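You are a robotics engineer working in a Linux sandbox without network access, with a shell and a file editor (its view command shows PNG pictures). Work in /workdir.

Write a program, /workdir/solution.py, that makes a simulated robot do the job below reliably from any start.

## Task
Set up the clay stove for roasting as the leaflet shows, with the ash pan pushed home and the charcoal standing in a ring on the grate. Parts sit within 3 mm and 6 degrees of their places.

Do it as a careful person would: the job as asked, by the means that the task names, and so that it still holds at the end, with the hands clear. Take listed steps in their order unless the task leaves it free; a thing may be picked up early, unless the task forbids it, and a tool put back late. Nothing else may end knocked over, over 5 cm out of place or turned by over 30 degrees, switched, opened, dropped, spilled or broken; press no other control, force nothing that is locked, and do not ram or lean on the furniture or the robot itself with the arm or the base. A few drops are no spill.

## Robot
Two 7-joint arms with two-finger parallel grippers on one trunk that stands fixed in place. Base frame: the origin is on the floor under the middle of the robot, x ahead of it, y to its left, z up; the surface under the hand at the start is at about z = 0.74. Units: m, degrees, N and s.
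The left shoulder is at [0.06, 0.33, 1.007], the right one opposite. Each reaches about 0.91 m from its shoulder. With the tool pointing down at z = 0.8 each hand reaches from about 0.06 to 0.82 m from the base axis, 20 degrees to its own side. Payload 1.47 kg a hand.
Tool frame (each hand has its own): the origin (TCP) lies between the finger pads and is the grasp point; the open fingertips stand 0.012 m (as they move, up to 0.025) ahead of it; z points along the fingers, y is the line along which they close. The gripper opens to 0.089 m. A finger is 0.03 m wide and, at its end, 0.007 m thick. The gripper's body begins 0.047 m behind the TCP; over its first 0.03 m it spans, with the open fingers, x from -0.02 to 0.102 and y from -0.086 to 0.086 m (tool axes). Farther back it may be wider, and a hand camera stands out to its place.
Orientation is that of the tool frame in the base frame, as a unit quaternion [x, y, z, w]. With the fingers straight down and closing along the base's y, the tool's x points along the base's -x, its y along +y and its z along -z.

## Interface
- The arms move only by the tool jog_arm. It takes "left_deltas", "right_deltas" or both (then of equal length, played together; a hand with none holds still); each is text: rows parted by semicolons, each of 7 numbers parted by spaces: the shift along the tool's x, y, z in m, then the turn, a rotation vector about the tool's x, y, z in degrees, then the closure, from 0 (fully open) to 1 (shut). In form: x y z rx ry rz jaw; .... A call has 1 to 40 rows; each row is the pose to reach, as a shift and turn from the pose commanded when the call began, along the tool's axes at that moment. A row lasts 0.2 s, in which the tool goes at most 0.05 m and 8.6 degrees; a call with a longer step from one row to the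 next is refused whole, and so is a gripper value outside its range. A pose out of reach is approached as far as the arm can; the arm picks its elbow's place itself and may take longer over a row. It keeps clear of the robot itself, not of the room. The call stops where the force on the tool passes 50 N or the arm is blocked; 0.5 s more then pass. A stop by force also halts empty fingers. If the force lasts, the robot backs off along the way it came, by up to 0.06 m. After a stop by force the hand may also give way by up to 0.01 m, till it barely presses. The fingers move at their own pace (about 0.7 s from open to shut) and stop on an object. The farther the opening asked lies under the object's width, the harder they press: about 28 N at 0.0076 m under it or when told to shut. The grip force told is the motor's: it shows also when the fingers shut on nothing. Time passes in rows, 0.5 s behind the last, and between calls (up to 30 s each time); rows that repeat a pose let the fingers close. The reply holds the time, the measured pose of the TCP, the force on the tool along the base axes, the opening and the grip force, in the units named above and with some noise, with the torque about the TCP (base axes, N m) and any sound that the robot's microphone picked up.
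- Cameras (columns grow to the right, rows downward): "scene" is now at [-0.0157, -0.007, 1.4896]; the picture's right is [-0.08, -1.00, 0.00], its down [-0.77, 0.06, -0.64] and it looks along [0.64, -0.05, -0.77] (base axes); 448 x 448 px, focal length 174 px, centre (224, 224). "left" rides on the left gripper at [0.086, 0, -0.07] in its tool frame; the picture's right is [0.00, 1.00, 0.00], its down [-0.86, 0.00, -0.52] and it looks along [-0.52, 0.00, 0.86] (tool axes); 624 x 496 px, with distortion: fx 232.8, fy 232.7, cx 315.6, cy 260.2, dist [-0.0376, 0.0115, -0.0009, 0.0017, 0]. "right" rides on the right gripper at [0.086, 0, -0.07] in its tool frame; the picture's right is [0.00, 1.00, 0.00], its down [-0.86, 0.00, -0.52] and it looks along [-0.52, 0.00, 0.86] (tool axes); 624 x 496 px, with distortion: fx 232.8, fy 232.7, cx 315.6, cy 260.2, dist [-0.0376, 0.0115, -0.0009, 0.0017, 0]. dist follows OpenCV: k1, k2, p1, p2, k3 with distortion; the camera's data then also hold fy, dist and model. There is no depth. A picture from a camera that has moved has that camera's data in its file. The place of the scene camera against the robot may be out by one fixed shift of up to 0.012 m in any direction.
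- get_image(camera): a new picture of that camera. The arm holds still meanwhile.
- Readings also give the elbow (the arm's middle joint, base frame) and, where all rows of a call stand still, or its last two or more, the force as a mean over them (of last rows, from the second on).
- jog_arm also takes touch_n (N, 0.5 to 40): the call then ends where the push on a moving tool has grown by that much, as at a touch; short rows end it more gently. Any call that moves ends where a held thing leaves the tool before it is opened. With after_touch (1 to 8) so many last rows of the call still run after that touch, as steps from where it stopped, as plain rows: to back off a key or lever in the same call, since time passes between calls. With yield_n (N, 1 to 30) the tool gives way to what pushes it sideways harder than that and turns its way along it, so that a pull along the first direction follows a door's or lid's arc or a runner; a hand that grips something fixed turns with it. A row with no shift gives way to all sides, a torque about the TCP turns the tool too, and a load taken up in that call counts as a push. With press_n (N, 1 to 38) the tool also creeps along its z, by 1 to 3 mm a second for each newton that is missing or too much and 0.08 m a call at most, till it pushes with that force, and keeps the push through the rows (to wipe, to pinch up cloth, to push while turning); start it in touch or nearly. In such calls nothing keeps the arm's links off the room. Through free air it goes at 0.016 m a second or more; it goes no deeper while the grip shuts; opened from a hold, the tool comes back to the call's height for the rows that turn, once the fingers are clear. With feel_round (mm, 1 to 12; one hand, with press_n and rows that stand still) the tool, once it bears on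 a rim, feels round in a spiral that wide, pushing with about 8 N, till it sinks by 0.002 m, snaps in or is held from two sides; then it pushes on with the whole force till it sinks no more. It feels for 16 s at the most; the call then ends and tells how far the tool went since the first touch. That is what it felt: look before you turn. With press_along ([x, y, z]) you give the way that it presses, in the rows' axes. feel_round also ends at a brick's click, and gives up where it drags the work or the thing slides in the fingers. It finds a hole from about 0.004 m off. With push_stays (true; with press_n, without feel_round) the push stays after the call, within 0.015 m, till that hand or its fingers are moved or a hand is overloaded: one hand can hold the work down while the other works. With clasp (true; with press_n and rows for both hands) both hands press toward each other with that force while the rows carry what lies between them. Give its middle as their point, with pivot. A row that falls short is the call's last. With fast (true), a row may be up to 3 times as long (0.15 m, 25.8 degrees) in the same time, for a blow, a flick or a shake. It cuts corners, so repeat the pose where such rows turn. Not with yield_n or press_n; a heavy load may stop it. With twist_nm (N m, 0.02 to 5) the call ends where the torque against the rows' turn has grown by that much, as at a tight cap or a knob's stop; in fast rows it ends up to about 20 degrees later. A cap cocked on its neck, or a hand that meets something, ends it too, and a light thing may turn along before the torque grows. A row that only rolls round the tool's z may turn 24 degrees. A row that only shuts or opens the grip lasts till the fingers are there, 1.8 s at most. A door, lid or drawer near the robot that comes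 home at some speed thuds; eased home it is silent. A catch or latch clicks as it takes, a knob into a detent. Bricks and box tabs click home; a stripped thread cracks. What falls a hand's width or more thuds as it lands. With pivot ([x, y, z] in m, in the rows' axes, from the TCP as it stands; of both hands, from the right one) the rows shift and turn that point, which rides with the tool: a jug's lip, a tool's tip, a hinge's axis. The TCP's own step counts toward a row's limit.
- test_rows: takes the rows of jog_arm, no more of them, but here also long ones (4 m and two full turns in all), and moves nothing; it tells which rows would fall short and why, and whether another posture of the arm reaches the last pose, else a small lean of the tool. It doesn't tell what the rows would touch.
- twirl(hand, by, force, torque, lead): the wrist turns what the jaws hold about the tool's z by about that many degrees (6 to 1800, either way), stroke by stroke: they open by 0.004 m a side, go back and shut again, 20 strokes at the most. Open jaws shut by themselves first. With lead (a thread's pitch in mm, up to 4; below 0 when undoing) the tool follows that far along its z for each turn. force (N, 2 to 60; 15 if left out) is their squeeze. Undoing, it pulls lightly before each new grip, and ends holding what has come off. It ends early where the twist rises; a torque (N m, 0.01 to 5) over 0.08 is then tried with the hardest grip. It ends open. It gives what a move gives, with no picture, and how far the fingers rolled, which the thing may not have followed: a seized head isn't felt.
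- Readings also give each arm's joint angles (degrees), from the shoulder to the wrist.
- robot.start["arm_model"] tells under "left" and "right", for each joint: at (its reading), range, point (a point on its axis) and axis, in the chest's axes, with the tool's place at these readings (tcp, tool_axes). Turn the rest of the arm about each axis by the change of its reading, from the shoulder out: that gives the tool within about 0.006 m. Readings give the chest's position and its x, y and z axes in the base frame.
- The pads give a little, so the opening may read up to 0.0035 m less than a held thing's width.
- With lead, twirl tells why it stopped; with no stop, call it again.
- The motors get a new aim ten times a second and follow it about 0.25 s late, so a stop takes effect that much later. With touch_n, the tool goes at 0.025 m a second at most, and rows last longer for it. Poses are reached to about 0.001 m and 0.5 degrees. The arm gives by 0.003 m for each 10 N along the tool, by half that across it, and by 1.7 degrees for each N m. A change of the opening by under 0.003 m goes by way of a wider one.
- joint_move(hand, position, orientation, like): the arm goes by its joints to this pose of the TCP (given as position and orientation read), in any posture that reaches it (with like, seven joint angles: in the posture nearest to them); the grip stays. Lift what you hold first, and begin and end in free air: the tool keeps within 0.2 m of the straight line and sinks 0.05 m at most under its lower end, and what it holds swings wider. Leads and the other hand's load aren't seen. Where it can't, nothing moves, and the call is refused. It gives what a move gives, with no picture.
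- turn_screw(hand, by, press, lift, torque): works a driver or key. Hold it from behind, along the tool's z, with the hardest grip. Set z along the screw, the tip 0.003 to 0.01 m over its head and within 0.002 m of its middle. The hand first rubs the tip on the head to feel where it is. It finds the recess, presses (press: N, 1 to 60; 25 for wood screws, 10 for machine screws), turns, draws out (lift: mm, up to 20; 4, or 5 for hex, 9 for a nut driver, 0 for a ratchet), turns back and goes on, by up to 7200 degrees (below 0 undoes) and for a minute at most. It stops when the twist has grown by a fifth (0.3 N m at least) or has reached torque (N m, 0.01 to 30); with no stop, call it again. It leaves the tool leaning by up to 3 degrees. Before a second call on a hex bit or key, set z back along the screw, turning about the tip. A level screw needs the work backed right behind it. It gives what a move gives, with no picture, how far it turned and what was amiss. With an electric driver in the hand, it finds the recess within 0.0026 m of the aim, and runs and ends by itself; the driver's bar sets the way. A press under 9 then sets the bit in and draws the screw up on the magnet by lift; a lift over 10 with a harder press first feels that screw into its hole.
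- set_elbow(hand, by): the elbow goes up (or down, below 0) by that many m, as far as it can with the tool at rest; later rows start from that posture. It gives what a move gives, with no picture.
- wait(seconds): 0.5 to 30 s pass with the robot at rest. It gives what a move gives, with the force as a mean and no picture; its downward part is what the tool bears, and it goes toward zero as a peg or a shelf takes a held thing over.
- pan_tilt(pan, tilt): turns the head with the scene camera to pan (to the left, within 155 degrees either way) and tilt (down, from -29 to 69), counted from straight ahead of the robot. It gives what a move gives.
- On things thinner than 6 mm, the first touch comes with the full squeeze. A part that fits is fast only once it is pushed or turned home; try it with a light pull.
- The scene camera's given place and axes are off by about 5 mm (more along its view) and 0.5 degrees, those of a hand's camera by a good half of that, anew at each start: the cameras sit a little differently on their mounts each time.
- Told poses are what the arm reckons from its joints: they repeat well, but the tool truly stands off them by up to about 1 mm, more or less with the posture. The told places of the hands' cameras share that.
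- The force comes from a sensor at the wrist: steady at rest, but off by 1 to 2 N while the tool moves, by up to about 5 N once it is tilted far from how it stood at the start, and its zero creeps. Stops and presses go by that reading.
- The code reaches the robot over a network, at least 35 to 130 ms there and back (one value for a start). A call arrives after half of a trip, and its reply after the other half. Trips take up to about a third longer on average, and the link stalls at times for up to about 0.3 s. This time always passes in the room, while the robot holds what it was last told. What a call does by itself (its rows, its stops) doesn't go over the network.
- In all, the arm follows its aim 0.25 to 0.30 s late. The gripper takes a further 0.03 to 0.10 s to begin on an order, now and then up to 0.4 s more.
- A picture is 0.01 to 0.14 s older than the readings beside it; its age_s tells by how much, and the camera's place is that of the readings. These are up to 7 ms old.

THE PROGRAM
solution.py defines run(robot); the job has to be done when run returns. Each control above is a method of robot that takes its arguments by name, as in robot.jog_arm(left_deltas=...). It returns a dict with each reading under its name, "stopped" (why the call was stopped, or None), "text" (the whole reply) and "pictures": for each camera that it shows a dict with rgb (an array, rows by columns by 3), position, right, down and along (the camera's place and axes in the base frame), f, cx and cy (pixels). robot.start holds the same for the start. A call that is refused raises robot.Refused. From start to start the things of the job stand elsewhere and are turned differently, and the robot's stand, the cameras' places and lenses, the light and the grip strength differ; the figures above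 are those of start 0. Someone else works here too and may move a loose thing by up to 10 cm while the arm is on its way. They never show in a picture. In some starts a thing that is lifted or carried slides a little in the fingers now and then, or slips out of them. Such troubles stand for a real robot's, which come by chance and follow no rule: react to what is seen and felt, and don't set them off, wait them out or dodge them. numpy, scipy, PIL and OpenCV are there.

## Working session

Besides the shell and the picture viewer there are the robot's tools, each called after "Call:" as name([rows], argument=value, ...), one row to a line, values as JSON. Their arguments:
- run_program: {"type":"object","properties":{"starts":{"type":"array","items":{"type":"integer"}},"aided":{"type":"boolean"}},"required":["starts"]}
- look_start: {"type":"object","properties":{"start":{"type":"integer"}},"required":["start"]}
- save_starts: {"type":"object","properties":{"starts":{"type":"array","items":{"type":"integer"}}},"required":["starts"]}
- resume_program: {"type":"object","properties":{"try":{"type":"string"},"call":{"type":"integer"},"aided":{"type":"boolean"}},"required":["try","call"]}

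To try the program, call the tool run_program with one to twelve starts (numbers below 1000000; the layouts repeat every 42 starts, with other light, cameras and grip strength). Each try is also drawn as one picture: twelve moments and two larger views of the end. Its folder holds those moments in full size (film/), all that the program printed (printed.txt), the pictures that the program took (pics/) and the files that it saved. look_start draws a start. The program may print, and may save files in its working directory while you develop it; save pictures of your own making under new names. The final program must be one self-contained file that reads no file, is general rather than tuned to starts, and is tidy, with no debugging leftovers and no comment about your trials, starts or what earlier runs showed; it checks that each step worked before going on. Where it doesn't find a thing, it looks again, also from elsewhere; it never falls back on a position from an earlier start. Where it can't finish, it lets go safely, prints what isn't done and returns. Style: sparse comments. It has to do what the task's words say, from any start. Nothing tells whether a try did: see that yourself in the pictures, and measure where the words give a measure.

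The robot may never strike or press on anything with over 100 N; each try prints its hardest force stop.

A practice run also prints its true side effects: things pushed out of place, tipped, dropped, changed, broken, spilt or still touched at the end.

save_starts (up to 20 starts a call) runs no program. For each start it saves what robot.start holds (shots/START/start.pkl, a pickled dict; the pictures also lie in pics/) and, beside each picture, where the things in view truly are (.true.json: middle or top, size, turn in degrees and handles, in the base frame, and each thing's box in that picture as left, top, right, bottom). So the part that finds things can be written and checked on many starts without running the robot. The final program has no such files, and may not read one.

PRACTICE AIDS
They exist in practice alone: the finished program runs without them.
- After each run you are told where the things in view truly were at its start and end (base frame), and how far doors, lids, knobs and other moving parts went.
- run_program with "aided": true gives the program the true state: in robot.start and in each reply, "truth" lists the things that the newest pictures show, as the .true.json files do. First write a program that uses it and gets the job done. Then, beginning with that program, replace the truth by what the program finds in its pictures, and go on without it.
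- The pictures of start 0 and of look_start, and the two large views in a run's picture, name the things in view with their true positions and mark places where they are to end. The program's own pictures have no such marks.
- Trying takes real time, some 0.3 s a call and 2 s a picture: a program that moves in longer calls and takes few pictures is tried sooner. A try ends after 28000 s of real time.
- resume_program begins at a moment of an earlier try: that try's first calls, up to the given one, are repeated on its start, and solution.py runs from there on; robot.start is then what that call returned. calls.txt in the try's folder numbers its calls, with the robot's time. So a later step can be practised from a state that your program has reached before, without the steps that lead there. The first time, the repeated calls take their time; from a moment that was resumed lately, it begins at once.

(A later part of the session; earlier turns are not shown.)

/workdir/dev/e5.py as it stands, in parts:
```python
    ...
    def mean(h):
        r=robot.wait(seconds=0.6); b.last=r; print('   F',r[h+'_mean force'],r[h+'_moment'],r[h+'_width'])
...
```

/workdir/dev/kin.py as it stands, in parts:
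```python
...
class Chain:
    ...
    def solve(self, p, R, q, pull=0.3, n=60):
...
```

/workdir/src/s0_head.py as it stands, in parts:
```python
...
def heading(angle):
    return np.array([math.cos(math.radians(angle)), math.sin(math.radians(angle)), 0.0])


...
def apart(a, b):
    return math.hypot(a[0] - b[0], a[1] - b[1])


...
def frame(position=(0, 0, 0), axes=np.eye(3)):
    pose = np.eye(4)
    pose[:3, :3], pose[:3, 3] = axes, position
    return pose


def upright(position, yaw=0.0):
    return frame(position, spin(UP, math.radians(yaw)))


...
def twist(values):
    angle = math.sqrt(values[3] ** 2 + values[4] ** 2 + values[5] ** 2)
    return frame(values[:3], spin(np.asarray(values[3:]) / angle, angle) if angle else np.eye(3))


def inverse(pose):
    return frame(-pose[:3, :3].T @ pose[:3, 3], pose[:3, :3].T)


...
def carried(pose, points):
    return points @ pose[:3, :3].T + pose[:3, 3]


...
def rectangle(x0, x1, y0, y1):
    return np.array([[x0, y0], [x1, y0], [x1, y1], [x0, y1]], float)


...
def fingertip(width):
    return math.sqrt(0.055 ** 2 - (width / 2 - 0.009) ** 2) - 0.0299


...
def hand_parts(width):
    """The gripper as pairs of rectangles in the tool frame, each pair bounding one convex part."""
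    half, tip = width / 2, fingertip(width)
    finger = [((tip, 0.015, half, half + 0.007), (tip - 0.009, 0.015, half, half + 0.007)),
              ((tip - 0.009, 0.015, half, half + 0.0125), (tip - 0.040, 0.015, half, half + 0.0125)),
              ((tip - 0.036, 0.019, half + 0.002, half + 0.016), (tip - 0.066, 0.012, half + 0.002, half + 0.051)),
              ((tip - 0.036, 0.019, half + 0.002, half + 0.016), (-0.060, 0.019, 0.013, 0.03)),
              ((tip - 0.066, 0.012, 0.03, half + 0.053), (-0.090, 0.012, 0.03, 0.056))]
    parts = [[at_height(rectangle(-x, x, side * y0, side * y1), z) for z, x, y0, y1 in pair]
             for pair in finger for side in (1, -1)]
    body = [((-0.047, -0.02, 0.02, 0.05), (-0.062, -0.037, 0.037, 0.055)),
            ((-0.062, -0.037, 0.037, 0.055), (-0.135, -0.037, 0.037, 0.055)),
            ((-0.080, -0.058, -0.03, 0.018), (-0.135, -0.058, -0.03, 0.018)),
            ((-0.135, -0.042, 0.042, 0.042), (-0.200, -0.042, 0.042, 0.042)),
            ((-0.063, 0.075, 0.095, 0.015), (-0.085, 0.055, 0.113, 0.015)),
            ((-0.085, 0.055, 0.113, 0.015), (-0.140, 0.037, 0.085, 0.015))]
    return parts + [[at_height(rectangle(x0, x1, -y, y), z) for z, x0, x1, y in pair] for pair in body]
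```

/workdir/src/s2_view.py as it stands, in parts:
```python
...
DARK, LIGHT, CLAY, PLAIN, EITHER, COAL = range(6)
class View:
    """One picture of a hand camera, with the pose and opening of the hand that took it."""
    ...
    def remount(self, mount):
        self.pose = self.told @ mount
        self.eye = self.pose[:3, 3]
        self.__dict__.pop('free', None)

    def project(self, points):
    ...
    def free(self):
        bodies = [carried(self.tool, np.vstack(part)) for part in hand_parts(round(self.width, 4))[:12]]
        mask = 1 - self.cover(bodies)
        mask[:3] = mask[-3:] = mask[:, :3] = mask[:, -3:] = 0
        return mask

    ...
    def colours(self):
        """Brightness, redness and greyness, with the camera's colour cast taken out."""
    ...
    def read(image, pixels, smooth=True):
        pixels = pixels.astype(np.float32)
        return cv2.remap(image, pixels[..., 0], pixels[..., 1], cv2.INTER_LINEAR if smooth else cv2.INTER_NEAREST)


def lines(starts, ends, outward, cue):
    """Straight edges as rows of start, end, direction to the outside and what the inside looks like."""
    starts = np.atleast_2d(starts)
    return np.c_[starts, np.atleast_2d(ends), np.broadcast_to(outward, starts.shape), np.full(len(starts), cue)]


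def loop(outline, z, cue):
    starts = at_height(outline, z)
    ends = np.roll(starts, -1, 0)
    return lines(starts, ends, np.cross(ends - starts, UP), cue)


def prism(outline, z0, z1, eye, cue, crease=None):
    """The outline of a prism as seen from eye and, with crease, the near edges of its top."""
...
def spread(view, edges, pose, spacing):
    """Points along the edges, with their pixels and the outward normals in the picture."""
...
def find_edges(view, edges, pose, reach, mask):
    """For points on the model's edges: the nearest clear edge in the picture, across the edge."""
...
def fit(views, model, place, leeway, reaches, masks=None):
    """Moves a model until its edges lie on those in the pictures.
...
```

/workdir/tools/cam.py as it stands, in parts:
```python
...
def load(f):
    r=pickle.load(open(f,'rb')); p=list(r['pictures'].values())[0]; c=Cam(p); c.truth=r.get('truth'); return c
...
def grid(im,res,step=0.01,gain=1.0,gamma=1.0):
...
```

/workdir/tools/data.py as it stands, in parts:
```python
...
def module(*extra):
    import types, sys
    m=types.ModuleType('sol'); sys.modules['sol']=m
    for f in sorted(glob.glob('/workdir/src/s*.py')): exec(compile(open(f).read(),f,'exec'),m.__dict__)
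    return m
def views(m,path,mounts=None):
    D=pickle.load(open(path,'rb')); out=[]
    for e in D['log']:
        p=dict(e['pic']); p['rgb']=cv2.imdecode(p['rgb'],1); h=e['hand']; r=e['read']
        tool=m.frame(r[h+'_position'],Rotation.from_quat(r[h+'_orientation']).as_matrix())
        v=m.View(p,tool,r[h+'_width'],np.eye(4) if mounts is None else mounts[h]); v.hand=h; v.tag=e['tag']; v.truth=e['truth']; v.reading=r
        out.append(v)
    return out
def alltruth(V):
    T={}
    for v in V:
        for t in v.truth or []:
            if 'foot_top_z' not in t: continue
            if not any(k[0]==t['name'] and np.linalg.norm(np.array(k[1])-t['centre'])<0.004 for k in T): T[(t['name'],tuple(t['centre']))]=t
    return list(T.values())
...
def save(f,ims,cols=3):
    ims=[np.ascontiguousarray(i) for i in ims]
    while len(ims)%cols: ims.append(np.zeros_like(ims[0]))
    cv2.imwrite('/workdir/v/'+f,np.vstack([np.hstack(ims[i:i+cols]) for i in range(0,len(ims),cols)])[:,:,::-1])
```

```bash
cd /workdir; cat > /tmp/t4.py <<'E'
import sys; sys.path.insert(0,'/workdir/tools')
from data import *
m=module(); M=pickle.load(open('/workdir/dev/mounts.pkl','rb'))
np.set_printoptions(precision=2,suppress=True,linewidth=180)
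E=[[(-.0148,.0001,-.034),(-.0148,.0001,-.003),(0,-1,0),(0,1)],[(-.012,0.0002,-.0007),(.012,0.0002,-.0007),(0,-1,1),(1,2)],[(.015,.0025,-.0015),(.015,.0055,-.0015),(0,0,1),(2,)],[(.0158,.0068,-.008),(.0158,.0068,-.003),(0,1,0),(0,1)],[(.0078,.0138,-.026),(.0078,.0138,-.012),(0,1,0),(0,1)],
   [(.02,0.002,-.0464),(.02,.02,-.0464),(0,0,1),(2,)]]
def seg(k,w,s):
    a,b,o,fr=E[k]
    f=(lambda p:np.array([p[0],s*(w/2+p[1]),m.fingertip(w)+p[2]])) if k<5 else (lambda p:np.array([p[0],s*p[1],p[2]]))
    return m.lines(f(a),f(b),(o[0],s*o[1],o[2]),m.DARK if k<5 else m.EITHER)
def model(w): return np.vstack([seg(k,w,s) for k in range(6 if w>.06 else 5) for s in(1,-1)])
cams=[]
for f in M:
    V=views(m,f,M[f])
    for v in V:
        v.colours; v.grain; v.colours=v.colours[280:].copy(); v.centre=v.centre-[0,280]; v.rgb=v.rgb[280:,:,:1].copy()
    for h in('left','right'): cams.append([v for v in V if v.hand==h])
ones=np.ones((216,624),np.uint8)
X=np.zeros((len(cams),6))
def pose(v,x): return v.pose@m.twist(x)@m.inverse(v.pose)@v.tool
idx=[(k,ax) for k in range(6) for ax in E[k][3]]
for reach in (6,4,2.5,2):
    n=len(idx)+2; N=n+6*len(cams); A=np.zeros((N,N)); b=np.zeros(N); RES=[]
    for c,vs in enumerate(cams):
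        sl=slice(n+6*c,n+6*c+6); pr=np.diag(1/np.array([.0007]*3+[.002]*3)**2); A[sl,sl]+=pr; b[sl]+=pr@X[c]
        for v in vs:
            for k in range(6 if v.width>.06 else 5):
                for s in(1,-1):
                    pts,px,nn,w=m.find_edges(v,seg(k,v.width,s),pose(v,X[c]),reach,ones); g=w>.7
                    if g.sum()<2: continue
                    pts,px,nn=pts[g],px[g],nn[g]
                    r=lambda x,d=0:np.sum((v.project(m.carried(pose(v,x),pts+d))-px)*nn,1)
                    r0=r(X[c]); J=np.zeros((len(r0),N))
                    for j in range(6): J[:,n+6*c+j]=(r(X[c]+1e-5*np.eye(6)[j])-r0)/1e-5
                    for j,(kk,ax) in enumerate(idx):
                        if kk==k: J[:,j]=(r(X[c],1e-5*np.eye(3)[ax]*(s if ax==1 else 1))-r0)/1e-5
                    if k<5 and v.width>.08: J[:,n-1]=(r(X[c],np.array([0,0,1e-5]))-r0)/1e-5; J[:,n-2]=(r(X[c],np.array([0,s*1e-5,0]))-r0)/1e-5
                    wt=1/(1+(r0/(reach/3))**2)**2*3/len(r0)**.5
                    A+=J.T@(J*wt[:,None]); b+=J.T@(wt*r0); RES.append((k,v.width,np.median(r0)))
    A[:n,:n]+=np.eye(n)/.003**2
    A[n-2:n,n-2:n]+=np.eye(2)/1e-6**2*(reach!=2)
    d=-np.linalg.solve(A,b)
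    if reach==2: print('open extra y,z',d[n-2:n]*1000); break
    X+=d[n:].reshape(-1,6)
    for j,(k,ax) in enumerate(idx):
        for e in(0,1): p=list(E[k][e]); p[ax]+=d[j]; E[k][e]=tuple(p)
RES=np.array(RES)
for k in range(6):
    print(k,np.array(E[k][0])*1000,np.array(E[k][1])*1000,[(round(float(np.median(RES[g,2])),2),round(float(1.48*np.median(abs(RES[g,2]))),2)) for g in [(RES[:,0]==k)&q for q in(RES[:,1]>.08,(RES[:,1]>.03)&(RES[:,1]<.05),RES[:,1]<.02)] if g.any()])
print('vs world: mean',X.mean(0)[:3]*1000,np.degrees(X.mean(0)[3:]),'sd',X.std(0)[:3]*1000,np.degrees(X.std(0)[3:]))
# finger only
Y=[]
for c,vs in enumerate(cams):
    vo=[v for v in vs if v.width>.08]
    val,sc=m.fit(vo,lambda e:model(.0887),lambda x,v:v.told@m.twist(x)@m.inverse(v.told)@v.tool,[.003,.003,.006]+[.004]*3,[24,16,10,6,4,2.5,2],[ones]*len(vo))
    D=m.inverse(vo[0].pose)@vo[0].told@m.inverse(m.twist(val))
    Y.append(np.r_[D[:3,3]*1000,Rotation.from_matrix(D[:3,:3]).as_rotvec(degrees=True),sc])
Y=np.array(Y); print(Y); print(Y.mean(0),Y.std(0))
E
python /tmp/t4.py
```

```text
open extra y,z [0.11 0.08]
0 [-15.1    0.18 -34.  ] [-15.1    0.18  -3.  ] [(0.01, 0.62), (0.01, 0.43), (0.01, 0.46)]
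1 [-12.     0.25  -0.65] [12.    0.25 -0.65] [(-0.0, 0.75), (-0.01, 0.52), (-0.1, 0.58)]
2 [15.    2.5  -1.64] [15.    5.5  -1.64] [(-0.07, 0.9), (0.36, 0.81), (-0.67, 1.0)]
3 [15.63  6.81 -8.  ] [15.63  6.81 -3.  ] [(-0.03, 0.73), (0.11, 0.49), (-0.38, 0.64)]
4 [  7.57  13.79 -26.  ] [  7.57  13.79 -12.  ] [(0.01, 0.78), (0.06, 0.54), (-0.09, 0.53)]
5 [ 20.     2.   -46.66] [ 20.    20.   -46.66] [(0.15, 0.92)]
vs world: mean [ 0.28 -0.16 -0.07] [-0.01  0.    0.01] sd [0.37 0.54 0.45] [0.15 0.03 0.09]
[[-0.07  3.5   1.95  0.44  0.12  0.04  0.78]
 [-3.43 -3.63 -8.   -0.03  0.66  0.33  0.63]
 [ 1.15 -2.36 -0.53  0.44  0.23 -0.27  0.57]
 [-0.51 -1.97  1.66  0.8   0.02 -0.17  0.69]
 [-3.93  0.48 -5.69  0.55 -0.01 -0.59  0.66]
 [ 1.32 -0.18  6.45  0.04 -0.12  0.22  0.68]
 [-0.96  0.87 -5.66  1.07  0.15 -0.14  0.57]
 [ 1.03 -0.55 -6.66 -0.21  0.19  0.06  0.61]
 [ 1.7  -2.24  0.47 -0.63 -0.1  -0.35  0.69]
 [ 1.93  1.97 -6.55  1.07  0.4  -0.18  0.62]
 [ 0.25  3.17  4.33  0.64  0.09 -0.44  0.66]
 [-1.37  4.42 -0.65  0.05  0.29 -0.23  0.65]
 [-0.4   2.   -4.63  0.39 -0.23 -0.11  0.71]
 [-0.73  4.71  2.94  0.6   0.01  0.09  0.62]
 [ 3.38  2.37 -3.8   0.73 -0.23  0.39  0.68]
 [-0.59 -1.24 -7.97 -0.25  0.15  0.24  0.74]
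 [ 3.21  0.78 -0.98  0.19 -0.52  0.08  0.65]
 [-2.11 -1.93  1.63  0.66 -0.18 -0.18  0.65]
 [ 1.91 -1.31 -1.85  0.08  0.02 -0.35  0.64]
 [ 1.54 -1.3  -4.23 -0.14  0.1   0.02  0.55]
 [10.74  3.22  0.42  0.32 -0.71 -0.08  0.63]
 [-1.94  4.71  0.37  0.44 -0.03  0.3   0.67]
 [-1.49 -0.51  3.59  0.21  0.36  0.19  0.64]
 [-1.77  1.63  4.2   0.06 -0.01  0.28  0.75]]
[ 0.37  0.69 -1.22  0.31  0.03 -0.04  0.66] [2.85 2.41 4.14 0.41 0.28 0.26 0.06]
```

```bash
cd /workdir; python - <<'E'
import re
s=open('/tmp/t4.py').read()
s=s.replace("    for h in('left','right'): cams","""    N=np.mean([m.inverse(v.tool)@v.told for v in V],0); N=m.frame(N[:3,3],Rotation.from_matrix(N[:3,:3]).as_matrix())
    for v in V: v.tool=v.told@m.inverse(N)
    for h in('left','right'): cams""")
s=s.replace("print('vs world","print('N',N0[:3,3]*1000) if 0 else 0\nprint('vs world")
s=s[:s.index('# finger only')]+'''
Y=[]
for c,vs in enumerate(cams):
    vo=[v for v in vs if v.width>.08]; W=m.inverse(vo[0].told)@vo[0].pose
    for v in vo: v.remount(np.eye(4))
    val,sc=m.fit(vo,lambda e:model(.0887),lambda x,v:v.told@m.twist(x)@m.inverse(v.told)@v.tool,[.003,.003,.006]+[.004]*3,[24,16,10,6,4,2.5,2],[ones]*len(vo))
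    D=m.inverse(W)@m.inverse(m.twist(val))
    Y.append(np.r_[D[:3,3]*1000,Rotation.from_matrix(D[:3,:3]).as_rotvec(degrees=True),sc,m.carried(D,np.array([0,0.02,0.2]))*1000-[0,20,200]])
Y=np.array(Y); print(Y); print(Y.mean(0),Y.std(0))
'''
open('/tmp/t4.py','w').write(s)
E
python /tmp/t4.py
```

```text
open extra y,z [ 0.06 -0.01]
0 [-15.29   0.17 -34.  ] [-15.29   0.17  -3.  ] [(-0.01, 0.18), (0.0, 0.23), (-0.04, 0.15)]
1 [-12.     0.22  -0.7 ] [12.    0.22 -0.7 ] [(0.03, 0.24), (-0.03, 0.26), (-0.02, 0.18)]
2 [15.   2.5 -1.8] [15.   5.5 -1.8] [(0.01, 0.29), (0.02, 0.22), (-0.08, 0.4)]
3 [15.34  6.9  -8.  ] [15.34  6.9  -3.  ] [(-0.04, 0.17), (0.03, 0.2), (-0.11, 0.19)]
4 [  7.37  13.81 -26.  ] [  7.37  13.81 -12.  ] [(0.01, 0.19), (0.04, 0.2), (-0.02, 0.16)]
5 [ 20.     2.   -46.99] [ 20.    20.   -46.99] [(0.04, 0.16)]
vs world: mean [ 0.34 -0.32 -0.19] [-0.01  0.    0.01] sd [0.43 0.6  0.51] [0.18 0.04 0.09]
[[-0.27  1.74 -1.5   0.03 -0.02 -0.15  0.75 -0.3   1.63 -1.49]
 [-4.3   1.36 -3.26  0.59  0.77 -0.84  0.83 -1.32 -0.72 -3.09]
 [-2.45  2.02 -0.6   0.4   0.4  -0.48  0.76 -0.9   0.6  -0.47]
 [-0.53  1.84  0.5   0.46  0.1  -0.39  0.76 -0.07  0.25  0.65]
 [-1.28  1.42 -1.2   0.23  0.16 -0.06  0.73 -0.69  0.6  -1.12]
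 [ 0.79  0.72 -1.08 -0.09 -0.09  0.26  0.74  0.38  1.04 -1.12]
 [-0.93  1.53 -1.4   0.22  0.11 -0.04  0.72 -0.55  0.76 -1.33]
 [-0.98  0.79 -2.85 -0.15  0.21 -0.01  0.76 -0.25  1.33 -2.9 ]
 [ 0.31 -0.73  0.02 -0.34 -0.08 -0.21  0.9   0.12  0.45 -0.1 ]
 [-0.6   2.76 -2.1   0.45  0.17 -0.06  0.72  0.03  1.2  -1.95]
 [-0.06  1.03  0.67  0.32  0.05 -0.08  0.92  0.14 -0.07  0.78]
 [-1.54  0.85 -0.85 -0.14  0.26 -0.34  0.75 -0.52  1.35 -0.91]
 [ 0.46  1.08 -1.6  -0.06 -0.14  0.15  0.74 -0.08  1.29 -1.62]
 [-0.15  2.   -1.02  0.36  0.01 -0.05  0.74 -0.11  0.73 -0.9 ]
 [ 1.75  2.47 -2.39  0.67 -0.43  0.56  0.79  0.05  0.13 -2.18]
 [-1.16  2.5  -3.66  0.05  0.19 -0.31  0.41 -0.4   2.32 -3.64]
 [ 1.63  1.68 -2.17  0.21 -0.54  0.59  0.79 -0.45  0.94 -2.1 ]
 [-0.56  2.29 -0.31  0.56 -0.1  -0.38  0.78 -0.77  0.33 -0.12]
 [-0.04  1.28 -1.05  0.01 -0.03  0.08  0.72 -0.17  1.23 -1.05]
 [ 0.41  1.18 -1.58  0.21 -0.18  0.32  0.79 -0.31  0.46 -1.51]
 [ 6.01  1.43 -1.44  0.23 -0.86  0.19  0.77  2.96  0.64 -1.38]
 [-0.81  2.92 -1.53  0.25 -0.05 -0.12  0.75 -0.94  2.05 -1.45]
 [-0.86  1.65 -1.75  0.12  0.18 -0.16  0.72 -0.17  1.25 -1.72]
 [-0.36  0.8  -1.25 -0.06 -0.14  0.11  0.73 -0.89  0.99 -1.27]]
[-0.23  1.53 -1.39  0.19 -0.   -0.06  0.75 -0.22  0.87 -1.33] [1.78 0.78 1.03 0.25 0.31 0.32 0.09 0.77 0.66 1.03]
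```

```bash
cd /workdir; cat > /tmp/t5.py <<'E'
import sys; sys.path.insert(0,'/workdir/tools')
from data import *
m=module(); M=pickle.load(open('/workdir/dev/mounts.pkl','rb'))
np.set_printoptions(precision=2,suppress=True,linewidth=180)
E=[[(-.0153,.0002,-.034),(-.0153,.0002,-.003),(0,-1,0)],[(-.012,0.0002,-.0007),(.012,0.0002,-.0007),(0,-1,1)],[(.015,.0025,-.0018),(.015,.0055,-.0018),(0,0,1)],[(.0153,.0069,-.008),(.0153,.0069,-.003),(0,1,0)],[(.0074,.0138,-.026),(.0074,.0138,-.012),(0,1,0)],
   [(.02,0.002,-.047),(.02,.02,-.047),(0,0,1)]]
def seg(k,w,s):
    a,b,o=E[k]
    f=(lambda p:np.array([p[0],s*(w/2+p[1]),m.fingertip(w)+p[2]])) if k<5 else (lambda p:np.array([p[0],s*p[1],p[2]]))
    return m.lines(f(a),f(b),(o[0],s*o[1],o[2]),m.DARK if k<5 else m.EITHER)
def model(w,n): return np.vstack([seg(k,w,s) for k in range(n) for s in(1,-1)])
Y=[];Y2=[]
for f in M:
    V=views(m,f)
    N=np.mean([m.inverse(v.tool)@v.told for v in V],0); N=m.frame(N[:3,3],Rotation.from_matrix(N[:3,:3]).as_matrix())
    for v in V: v.tool=v.told@m.inverse(N)
    for h in('left','right'):
        vo=[v for v in V if v.width>.08 and v.hand==h]; ones=[np.ones((496,624),np.uint8)]*len(vo)
        val=np.zeros(6); mount=np.eye(4)
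        for n,lee,reaches,O in ((5,[.003,.003,.006,0,0,0],[24,16,10,6,4],None),(5,[.003,.003,.006]+[.003]*3,[4,2.5],Y),(6,[.003,.003,.006]+[.004]*3,[3,2,2],Y2)):
            val,sc=m.fit(vo,lambda e:model(.0887,n),lambda x,v:v.pose@m.twist(x)@m.inverse(v.pose)@v.tool,lee,reaches,ones)
            mount=mount@m.inverse(m.twist(val))
            for v in vo: v.remount(mount)
            D=m.inverse(M[f][h])@mount
            if O is not None: O.append(np.r_[D[:3,3]*1000,Rotation.from_matrix(D[:3,:3]).as_rotvec(degrees=True),sc,m.carried(D,np.array([0,0.0,0.2]))*1000-[0,0,200]])
for O in(Y,Y2):
    O=np.array(O); print(O.mean(0),O.std(0),O[:,6].min())
print(np.array(Y2))
E
python /tmp/t5.py
```

```text
[-0.28  0.27  0.32  0.03  0.03 -0.05  0.89 -0.18  0.18  0.32] [1.38 0.59 0.87 0.17 0.22 0.12 0.03 0.77 0.33 0.87] 0.817206363469131
[-0.35  0.24  0.34  0.    0.06 -0.06  0.85 -0.15  0.23  0.34] [1.31 0.71 0.78 0.29 0.19 0.11 0.12 0.79 0.52 0.78] 0.5689903352189258
[[-0.38  0.63  0.23 -0.    0.06 -0.1   0.91 -0.16  0.64  0.23]
 [-2.77 -0.49 -1.66 -0.09  0.4  -0.2   0.59 -1.37 -0.16 -1.66]
 [-1.69  0.78  1.08  0.3   0.29 -0.03  0.96 -0.66 -0.27  1.08]
 [-0.02  0.6   2.18  0.3  -0.01 -0.16  0.91 -0.07 -0.45  2.18]
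 [-1.44 -0.42  0.86 -0.22  0.24 -0.06  0.93 -0.59  0.33  0.86]
 [ 0.8   0.42  0.42  0.33 -0.18  0.11  0.88  0.16 -0.74  0.42]
 [-1.11 -0.21  0.6  -0.19  0.21 -0.02  0.91 -0.37  0.44  0.6 ]
 [-0.91 -0.44 -1.18 -0.33  0.22  0.05  0.57 -0.16  0.71 -1.18]
 [ 0.21 -0.73 -0.01 -0.33 -0.04 -0.24  0.9   0.06  0.43 -0.01]
 [-0.29  0.82 -0.13 -0.13  0.08  0.03  0.81 -0.    1.26 -0.13]
 [-0.08  1.06  0.64  0.34  0.06 -0.09  0.92  0.11 -0.13  0.64]
 [-1.06 -0.58  1.16 -0.31  0.11 -0.2   0.84 -0.68  0.5   1.16]
 [ 0.06 -0.73  0.5  -0.5   0.01  0.09  0.94  0.11  1.    0.49]
 [ 0.1   0.28  0.87 -0.05 -0.08  0.01  0.91 -0.17  0.44  0.87]
 [ 0.26  0.25 -0.35 -0.12 -0.    0.08  0.93  0.26  0.67 -0.35]
 [-1.03  0.08  0.15 -0.06  0.22 -0.15  0.58 -0.25  0.28  0.15]
 [-0.1   0.37 -0.3  -0.   -0.02  0.1   0.94 -0.17  0.38 -0.3 ]
 [-0.19  1.17  1.35  0.47 -0.13 -0.16  0.89 -0.65 -0.46  1.34]
 [-0.67  0.59  0.67  0.28  0.19 -0.06  0.91  0.   -0.37  0.67]
 [-0.52 -0.38  0.19 -0.24  0.08 -0.01  0.61 -0.22  0.47  0.19]
 [ 4.85 -0.57  0.62 -0.38 -0.51 -0.13  0.97  3.07  0.75  0.6 ]
 [-0.96  1.99  0.21  0.38 -0.04 -0.23  0.9  -1.11  0.67  0.21]
 [-0.88  1.35 -0.3   0.53  0.27 -0.03  0.87  0.07 -0.51 -0.31]
 [-0.46 -0.06  0.41  0.07 -0.12  0.06  0.86 -0.87 -0.29  0.41]]
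```

```bash
cd /workdir; python - <<'E'
s=open('src/s0_head.py').read()
a=s.index("    finger = [("); b=s.index("    parts = [[at_height")
s=s[:a]+'''    finger = [((tip, 0.015, half, half + 0.007), (tip - 0.010, 0.015, half, half + 0.007)),
              ((tip - 0.009, 0.008, half, half + 0.014), (tip - 0.040, 0.008, half, half + 0.014)),
              ((tip - 0.010, 0.015, half, half + 0.008), (tip - 0.040, 0.015, half, half + 0.008)),
              ((tip - 0.038, 0.008, half + 0.004, half + 0.019), (tip - 0.062, 0.008, half + 0.004, half + 0.052)),
              ((tip - 0.040, 0.018, half + 0.004, half + 0.017), (-0.065, 0.018, 0.014, 0.03)),
              ((tip - 0.062, 0.008, 0.03, half + 0.053), (-0.095, 0.008, 0.03, 0.056))]
'''+s[b:]
open('src/s0_head.py','w').write(s)
s=open('src/s2_view.py').read()
s=s.replace("hand_parts(round(self.width, 4))[:12]]","hand_parts(round(self.width, 4))[:14]]")
s+='''

def finger_edges(width):
    half, tip = width / 2, fingertip(width)
    rows = np.array([[-15.3, 0.2, -34, -15.3, 0.2, -3, 0, -1, 0], [-12, 0.2, -0.7, 12, 0.2, -0.7, 0, -1, 1],
                     [15, 2.5, -1.8, 15, 5.5, -1.8, 0, 0, 1], [15.3, 6.9, -8, 15.3, 6.9, -3, 0, 1, 0],
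                     [7.4, 13.8, -26, 7.4, 13.8, -12, 0, 1, 0]])
    starts, ends = rows[:, :3] / 1000 + (0, half, tip), rows[:, 3:6] / 1000 + (0, half, tip)
    return np.vstack([lines(starts * flip, ends * flip, rows[:, 6:] * flip, DARK) for flip in ((1, 1, 1), (1, -1, 1))])


def calibrate(views):
    """How the camera truly sits on its hand, from where the fingers show in its pictures."""
    everywhere = [np.ones(view.rgb.shape[:2], np.uint8) for view in views]
    edges = finger_edges(np.median([view.width for view in views]))
    mount = np.eye(4)
    for turn, reaches in ((0, (24, 16, 10, 6, 4)), (0.003, (4, 2.5, 2))):
        for view in views:
            view.remount(mount)
        values, share = fit(views, lambda eye: edges, lambda x, view: view.pose @ twist(x) @ inverse(view.pose) @ view.tool,
                            (0.003, 0.003, 0.006, turn, turn, turn), reaches, everywhere)
        mount = mount @ inverse(twist(values))
    return mount, share
'''
open('src/s2_view.py','w').write(s)
s=open('tools/data.py').read()
s+='''
def calibrated(m,path):
    V=views(m,path)
    N=np.mean([m.inverse(v.tool)@v.told for v in V],0); N=m.frame(N[:3,3],Rotation.from_matrix(N[:3,:3]).as_matrix())
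    for v in V: v.tool=v.told@m.inverse(N)
    for h in('left','right'):
        mount,sh=m.calibrate([v for v in V if v.hand==h and v.width>.08 and v.tag in('start','V1','V3','V4','park')][:5])
        for v in V:
            if v.hand==h: v.remount(mount)
    return V
def oldviews(m,pattern,hand=None):
    """single-picture pickles of the early experiments; width is guessed"""
    out=[]
    for f in sorted(glob.glob(pattern)):
        r=pickle.load(open(f,'rb')); h,p=list(r['pictures'].items())[0]
        if h=='scene': continue
        v=m.View(p,np.eye(4),0.0887,np.eye(4)); N=m.frame((0.0862,0,-0.069),np.array([[0,1,0],[-.8557,0,-.5175],[-.5175,0,.8557]]).T)
        v.tool=v.told@m.inverse(N); v.hand=h; v.tag=os.path.basename(f)[5:-4]; v.truth=r.get('truth'); out.append(v)
    return out
def tpose(m,t): return m.upright([*t['centre'][:2],t['foot_top_z'][0]],t['yaw'])
def ortho(m,v,T,z,w,h,res):
    gx,gy=np.meshgrid((np.arange(w)-w/2+.5)*res,-(np.arange(h)-h/2+.5)*res)
    return v.read(v.rgb,v.project(m.carried(T,np.dstack([gx,gy,np.full_like(gx,z)]))))
'''
open('tools/data.py','w').write(s)
E
cat > /tmp/t6.py <<'E'
import sys; sys.path.insert(0,'/workdir/tools')
from data import *
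from cam import grid
m=module()
A={k:[] for k in('ash pan','round grill','tray','clay grate','clay stove')}
for f in sorted(glob.glob('/workdir/runs/010*/log.pkl')):
    V=calibrated(m,f)
    for t in alltruth(V):
        k='tray' if 'tray' in t['name'] else t['name']
        if k not in A: continue
        T=tpose(m,t); z={'ash pan':.026,'round grill':.003,'tray':.014,'clay grate':.012,'clay stove':.15}[k]
        for v in V:
            if m.apart(v.eye,T[:3,3])>.22: continue
            n=620; res={'tray':.0006,'clay grate':.00025}.get(k,.00035)
            gx,gy=np.meshgrid((np.arange(n)-n/2+.5)*res,-(np.arange(n)-n/2+.5)*res)
            px=v.project(m.carried(T,np.dstack([gx,gy,np.full_like(gx,z)])))
            im=v.read(v.rgb,px).astype(np.float32); ok=v.read(v.free,px,False)
            if ok.mean()<.7: continue
            im/=np.median(im[ok>0])/110
            if not A[k]: A[k]=[np.zeros_like(im),np.zeros((n,n,1)),res]
            A[k][0]+=im*ok[...,None]; A[k][1]+=ok[...,None]
ims=[grid(np.clip(a/np.maximum(b,1),0,255).astype(np.uint8),r,0.02 if r>.0005 else .01) for a,b,r in A.values()]
v=V[5]; im=v.rgb.copy(); c,_=cv2.findContours(v.free.copy(),1,1); cv2.drawContours(im,c,-1,(255,0,0),1)
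v=V[4]; im2=v.rgb.copy(); c,_=cv2.findContours(v.free.copy(),1,1); cv2.drawContours(im2,c,-1,(255,0,0),1)
ims.append(np.vstack([im[186:,:620],im2[186:,:620]]))
save('a.png',ims,3)
E
python /tmp/t6.py && echo ok
```

```text
ok
```

View /workdir/v/a.png

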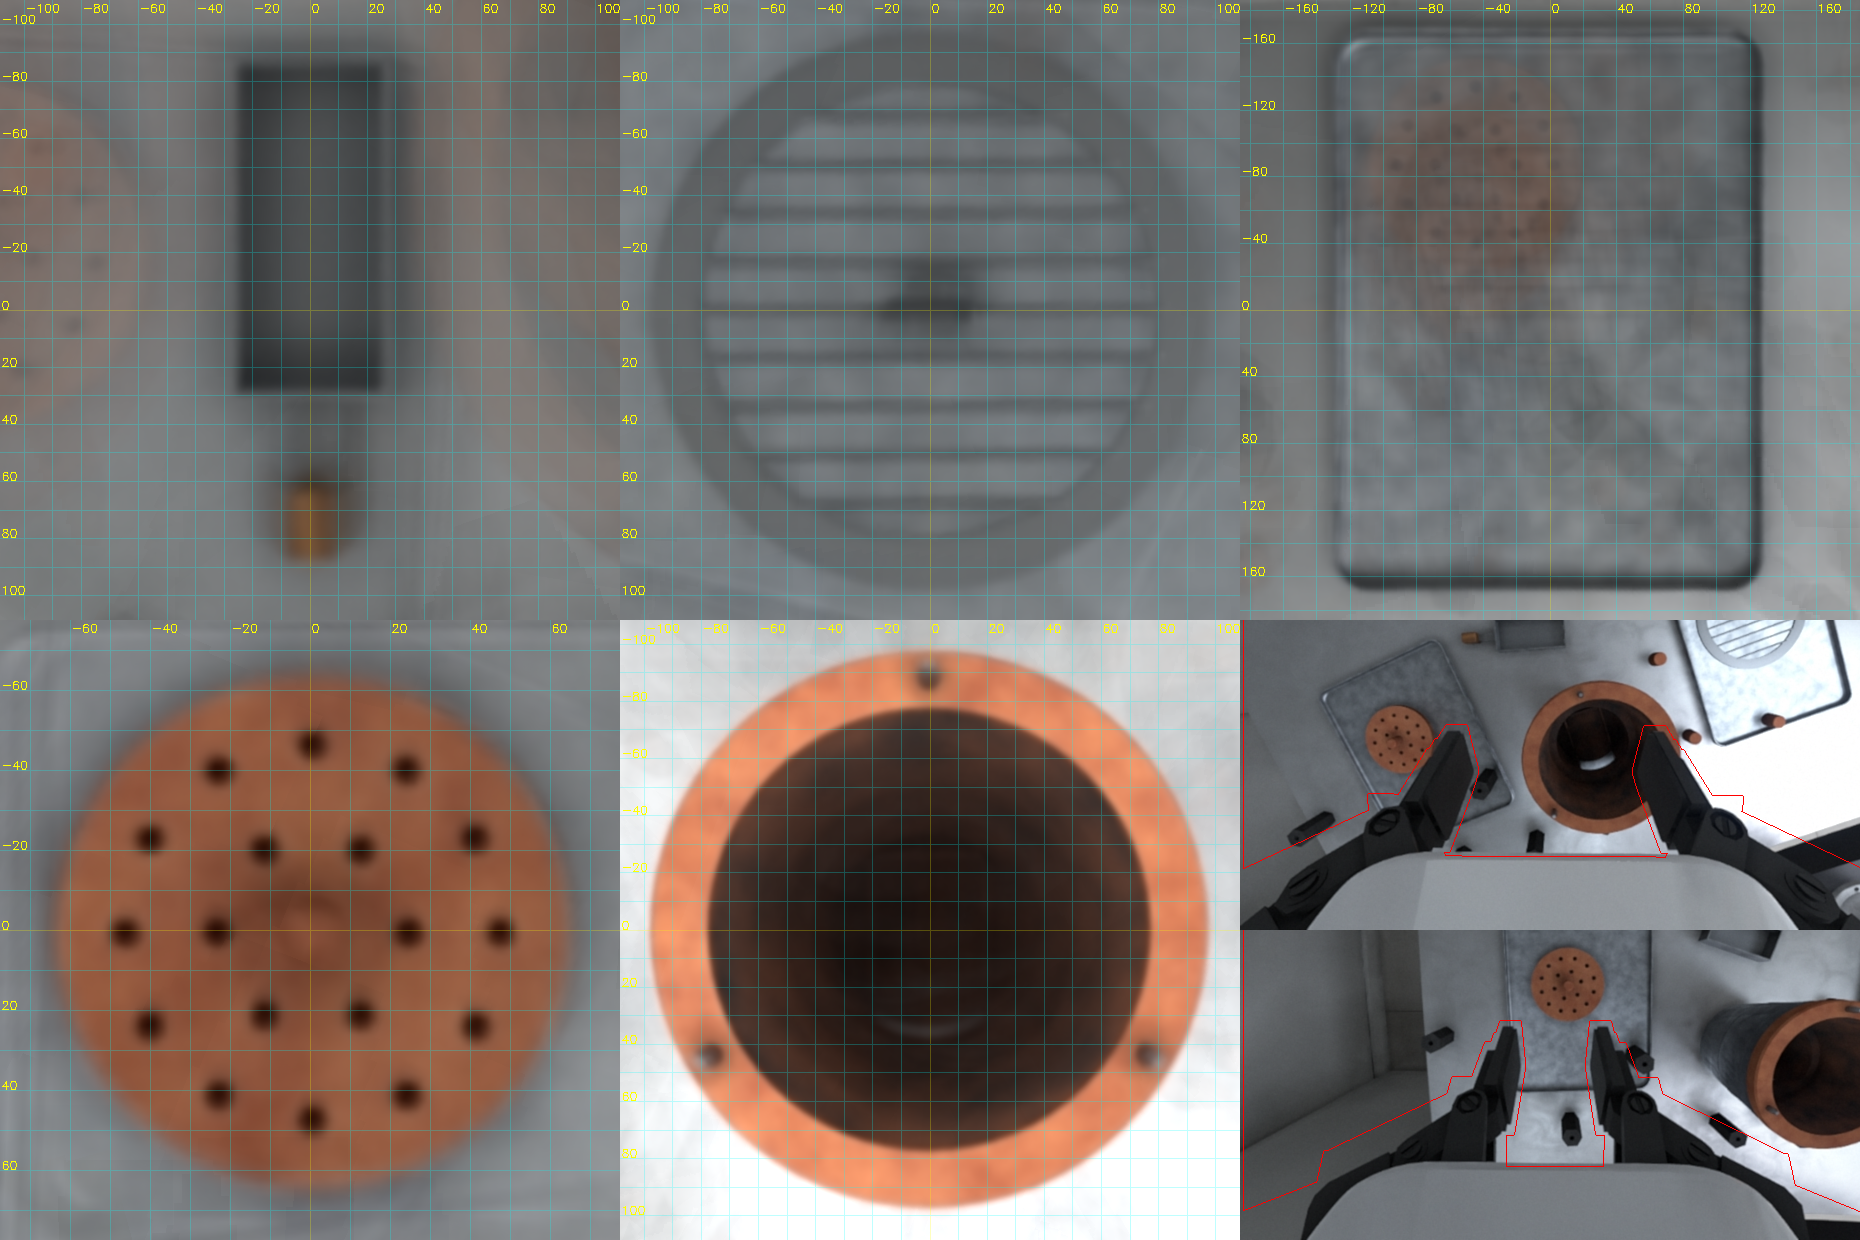

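```bash
cd /workdir; cat > /tmp/t7.py <<'E'
import sys; sys.path.insert(0,'/workdir/tools')
from data import *
from scipy.spatial import cKDTree
m=module(); np.set_printoptions(precision=2,suppress=True,linewidth=180)
from math import *
P=m.polygon
S={}
for f in sorted(glob.glob('/workdir/runs/010*/log.pkl'))[::2]:
    V=calibrated(m,f)
    for v in V: v.colours=v.colours.astype(np.float32); v.grain; v.free; v.rgb=v.rgb[:,:,:1].copy()
    for t in alltruth(V):
        if t['tilt']==0: S.setdefault(t['name'],[]).extend((v,tpose(m,t)) for v in V if m.apart(v.eye,t['centre'])<0.3)
def tune(name,fn,p,reaches=(3,2,2),S=S):
    p=np.array(p,float)/1000
    for reach in reaches:
        A=np.eye(len(p))/.004**2; b=np.zeros(len(p)); sh=[]
        for v,T in S[name][:150]:
            eye=m.carried(m.inverse(T),v.eye); e=fn(eye,*p)
            pts,px,n,w=m.find_edges(v,e,T,reach,v.free)
            if len(w)<4: continue
            def r(q):
                _,a,nn,_=m.spread(v,fn(eye,*q),T,0.7)
                i=cKDTree(np.c_[a,3*nn]).query(np.c_[px,3*n])[1]; return np.sum((a[i]-px)*nn[i],1)
            r0=r(p); J=np.array([(r(p+2e-4*np.eye(len(p))[j])-r0)/2e-4 for j in range(len(p))]).T
            wt=w/(1+(r0/(reach/2))**2)**2*(abs(J).max(1)<5000); A+=J.T@(J*wt[:,None]); b+=J.T@(wt*r0); sh.append(np.mean(np.minimum(2*w,1)*(abs(r0)<1.2)))
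        p-=np.linalg.solve(A,b)
    print(name,p*1000,'share',np.round(np.percentile(sh,[10,50,90]),2),flush=True)
tune('clay stove',lambda e,r,z:m.loop(P(r,72),z,m.DARK),[77.5,150])
tune('clay stove',lambda e,r,z0,z1:m.prism(P(r,72),z0,z1,e,m.CLAY),[98.5,130,148],(5,3,2,2))
tune('clay stove',lambda e,r,rp,z1:np.vstack([m.prism(P(rp,12,0,r*m.heading(a)[:2]),.15,z1,e,m.PLAIN) for a in(90,210,330)]),[87.5,4,162])
tune('charcoal briquette',lambda e,r,z0,z1:m.prism(P(r,6,30),z0,z1,e,m.DARK),[18,0,55])
tune('charcoal briquette',lambda e,r,z:m.loop(P(r,12),z,m.DARK),[4.5,55],(2,2))
tune('pot rest',lambda e,r,z0,z1:m.prism(P(r,24),z0,z1,e,m.CLAY),[12.3,0,24])
tune('clay grate',lambda e,r,z0,z1:m.prism(P(r,48),z0,z1,e,m.CLAY),[64,0,12])
tune('clay grate',lambda e,r,a,b,z:np.vstack([m.loop(P(r,10,0,c),z,m.DARK) for c in np.vstack([P(a,6),P(b,12)])]),[3.7,24,47,12],(2,2))
tune('ash pan',lambda e,x,y0,y1,z:m.loop(m.rectangle(-x,x,y0,y1),z,m.DARK),[25.2,-28.4,85.8,26])
tune('ash pan',lambda e,x,y0,y1,z0,z1:m.prism(m.rectangle(-x,x,y0,y1),z0,z1,e,m.CLAY),[9,-89,-62,6,24],(3,3,2,2))
tune('round grill',lambda e,r,z:m.loop(P(r,72),z,m.EITHER),[98,3])
tune('round grill',lambda e,r,z:m.loop(P(r,72),z,m.EITHER),[78,3])
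tune('charcoal tray',lambda e,x,y,z:m.loop(m.rectangle(-x,x,-y,y),z,m.DARK),[129,168,14],(4,3,2))
E
time python /tmp/t7.py
```

```text
clay stove [ 77.68 149.57] share [0.42 0.87 1.  ]
clay stove [ 98.41 132.56 147.94] share [0.42 0.81 0.99]
clay stove [ 87.79   3.72 158.78] share [0.45 0.73 0.93]
charcoal briquette [17.68 -0.39 54.29] share [0.47 0.97 1.  ]
charcoal briquette [ 3.93 54.48] share [0.65 1.   1.  ]
pot rest [11.13 -1.72 22.39] share [0.44 0.83 1.  ]
clay grate [63.56  6.23 13.06] share [0.44 0.99 1.  ]
clay grate [ 3.32 23.95 46.82 12.8 ] share [0.48 0.98 1.  ]
ash pan [ 25.14 -28.14  86.16  25.34] share [0.44 0.8  1.  ]
ash pan [  8.01 -88.18 -64.77   4.03  23.61] share [0.37 0.77 0.87]
round grill [98.11  2.57] share [0.49 0.68 0.97]
round grill [79.05  1.85] share [0.49 0.62 0.87]
charcoal tray [127.3  167.52  13.35] share [0.41 0.67 0.82]
real	0m16.171s
user	0m15.822s
sys	0m0.504s
```

```bash
cd /workdir; cat > /tmp/t8.py <<'E'
import sys; sys.path.insert(0,'/workdir/tools')
from data import *
from cam import grid
m=module()
V=calibrated(m,'/workdir/runs/010_start50/log.pkl')
from scipy.optimize import minimize
def plane(v,x0,yaw,lean,res=.002,w=300,h=170,y0=-.32):
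    u,t=np.meshgrid(-(np.arange(w)-w/2+.5)*res,(h-1-np.arange(h)+.5)*res-.02)
    T=m.upright([x0,y0,.74],yaw); l=np.radians(lean)
    px=v.project(m.carried(T,np.dstack([t*np.sin(l),u,t*np.cos(l)])))
    return v.read(v.rgb,px),v.read(v.free,px,False)
vs=[V[i] for i in(1,11,12,3)]
def cost(p):
    I=[plane(v,*p) for v in vs]; G=[cv2.GaussianBlur(a.mean(2),(0,0),s)-cv2.GaussianBlur(a.mean(2),(0,0),8) for a,b in I]; c=0
    for i in range(4):
        for j in range(i):
            k=(I[i][1]*I[j][1])>0; k[:30]=0;k[-12:]=0;k[:,:60]=0;k[:,-60:]=0
            if k.sum()>500: c-=np.corrcoef(G[i][k],G[j][k])[0,1]
    return c
s=3; p=min(([x,0,l] for x in np.arange(.8,.87,.01) for l in(15,20,25,30)),key=cost)
for s in(3,1): p=minimize(cost,p,method='Nelder-Mead',options=dict(initial_simplex=np.array(p)+np.vstack([np.zeros(3),np.diag([.004,2,2])]),maxfev=150)).x
print(p,cost(p))
save('a.png',[grid(plane(v,*p,res=.0008,w=750,h=425)[0],.0008,.02) for v in vs],2)
E
python /tmp/t8.py
```

```text
[ 0.84524965  0.08959944 29.63729035] -5.192391582938824
```

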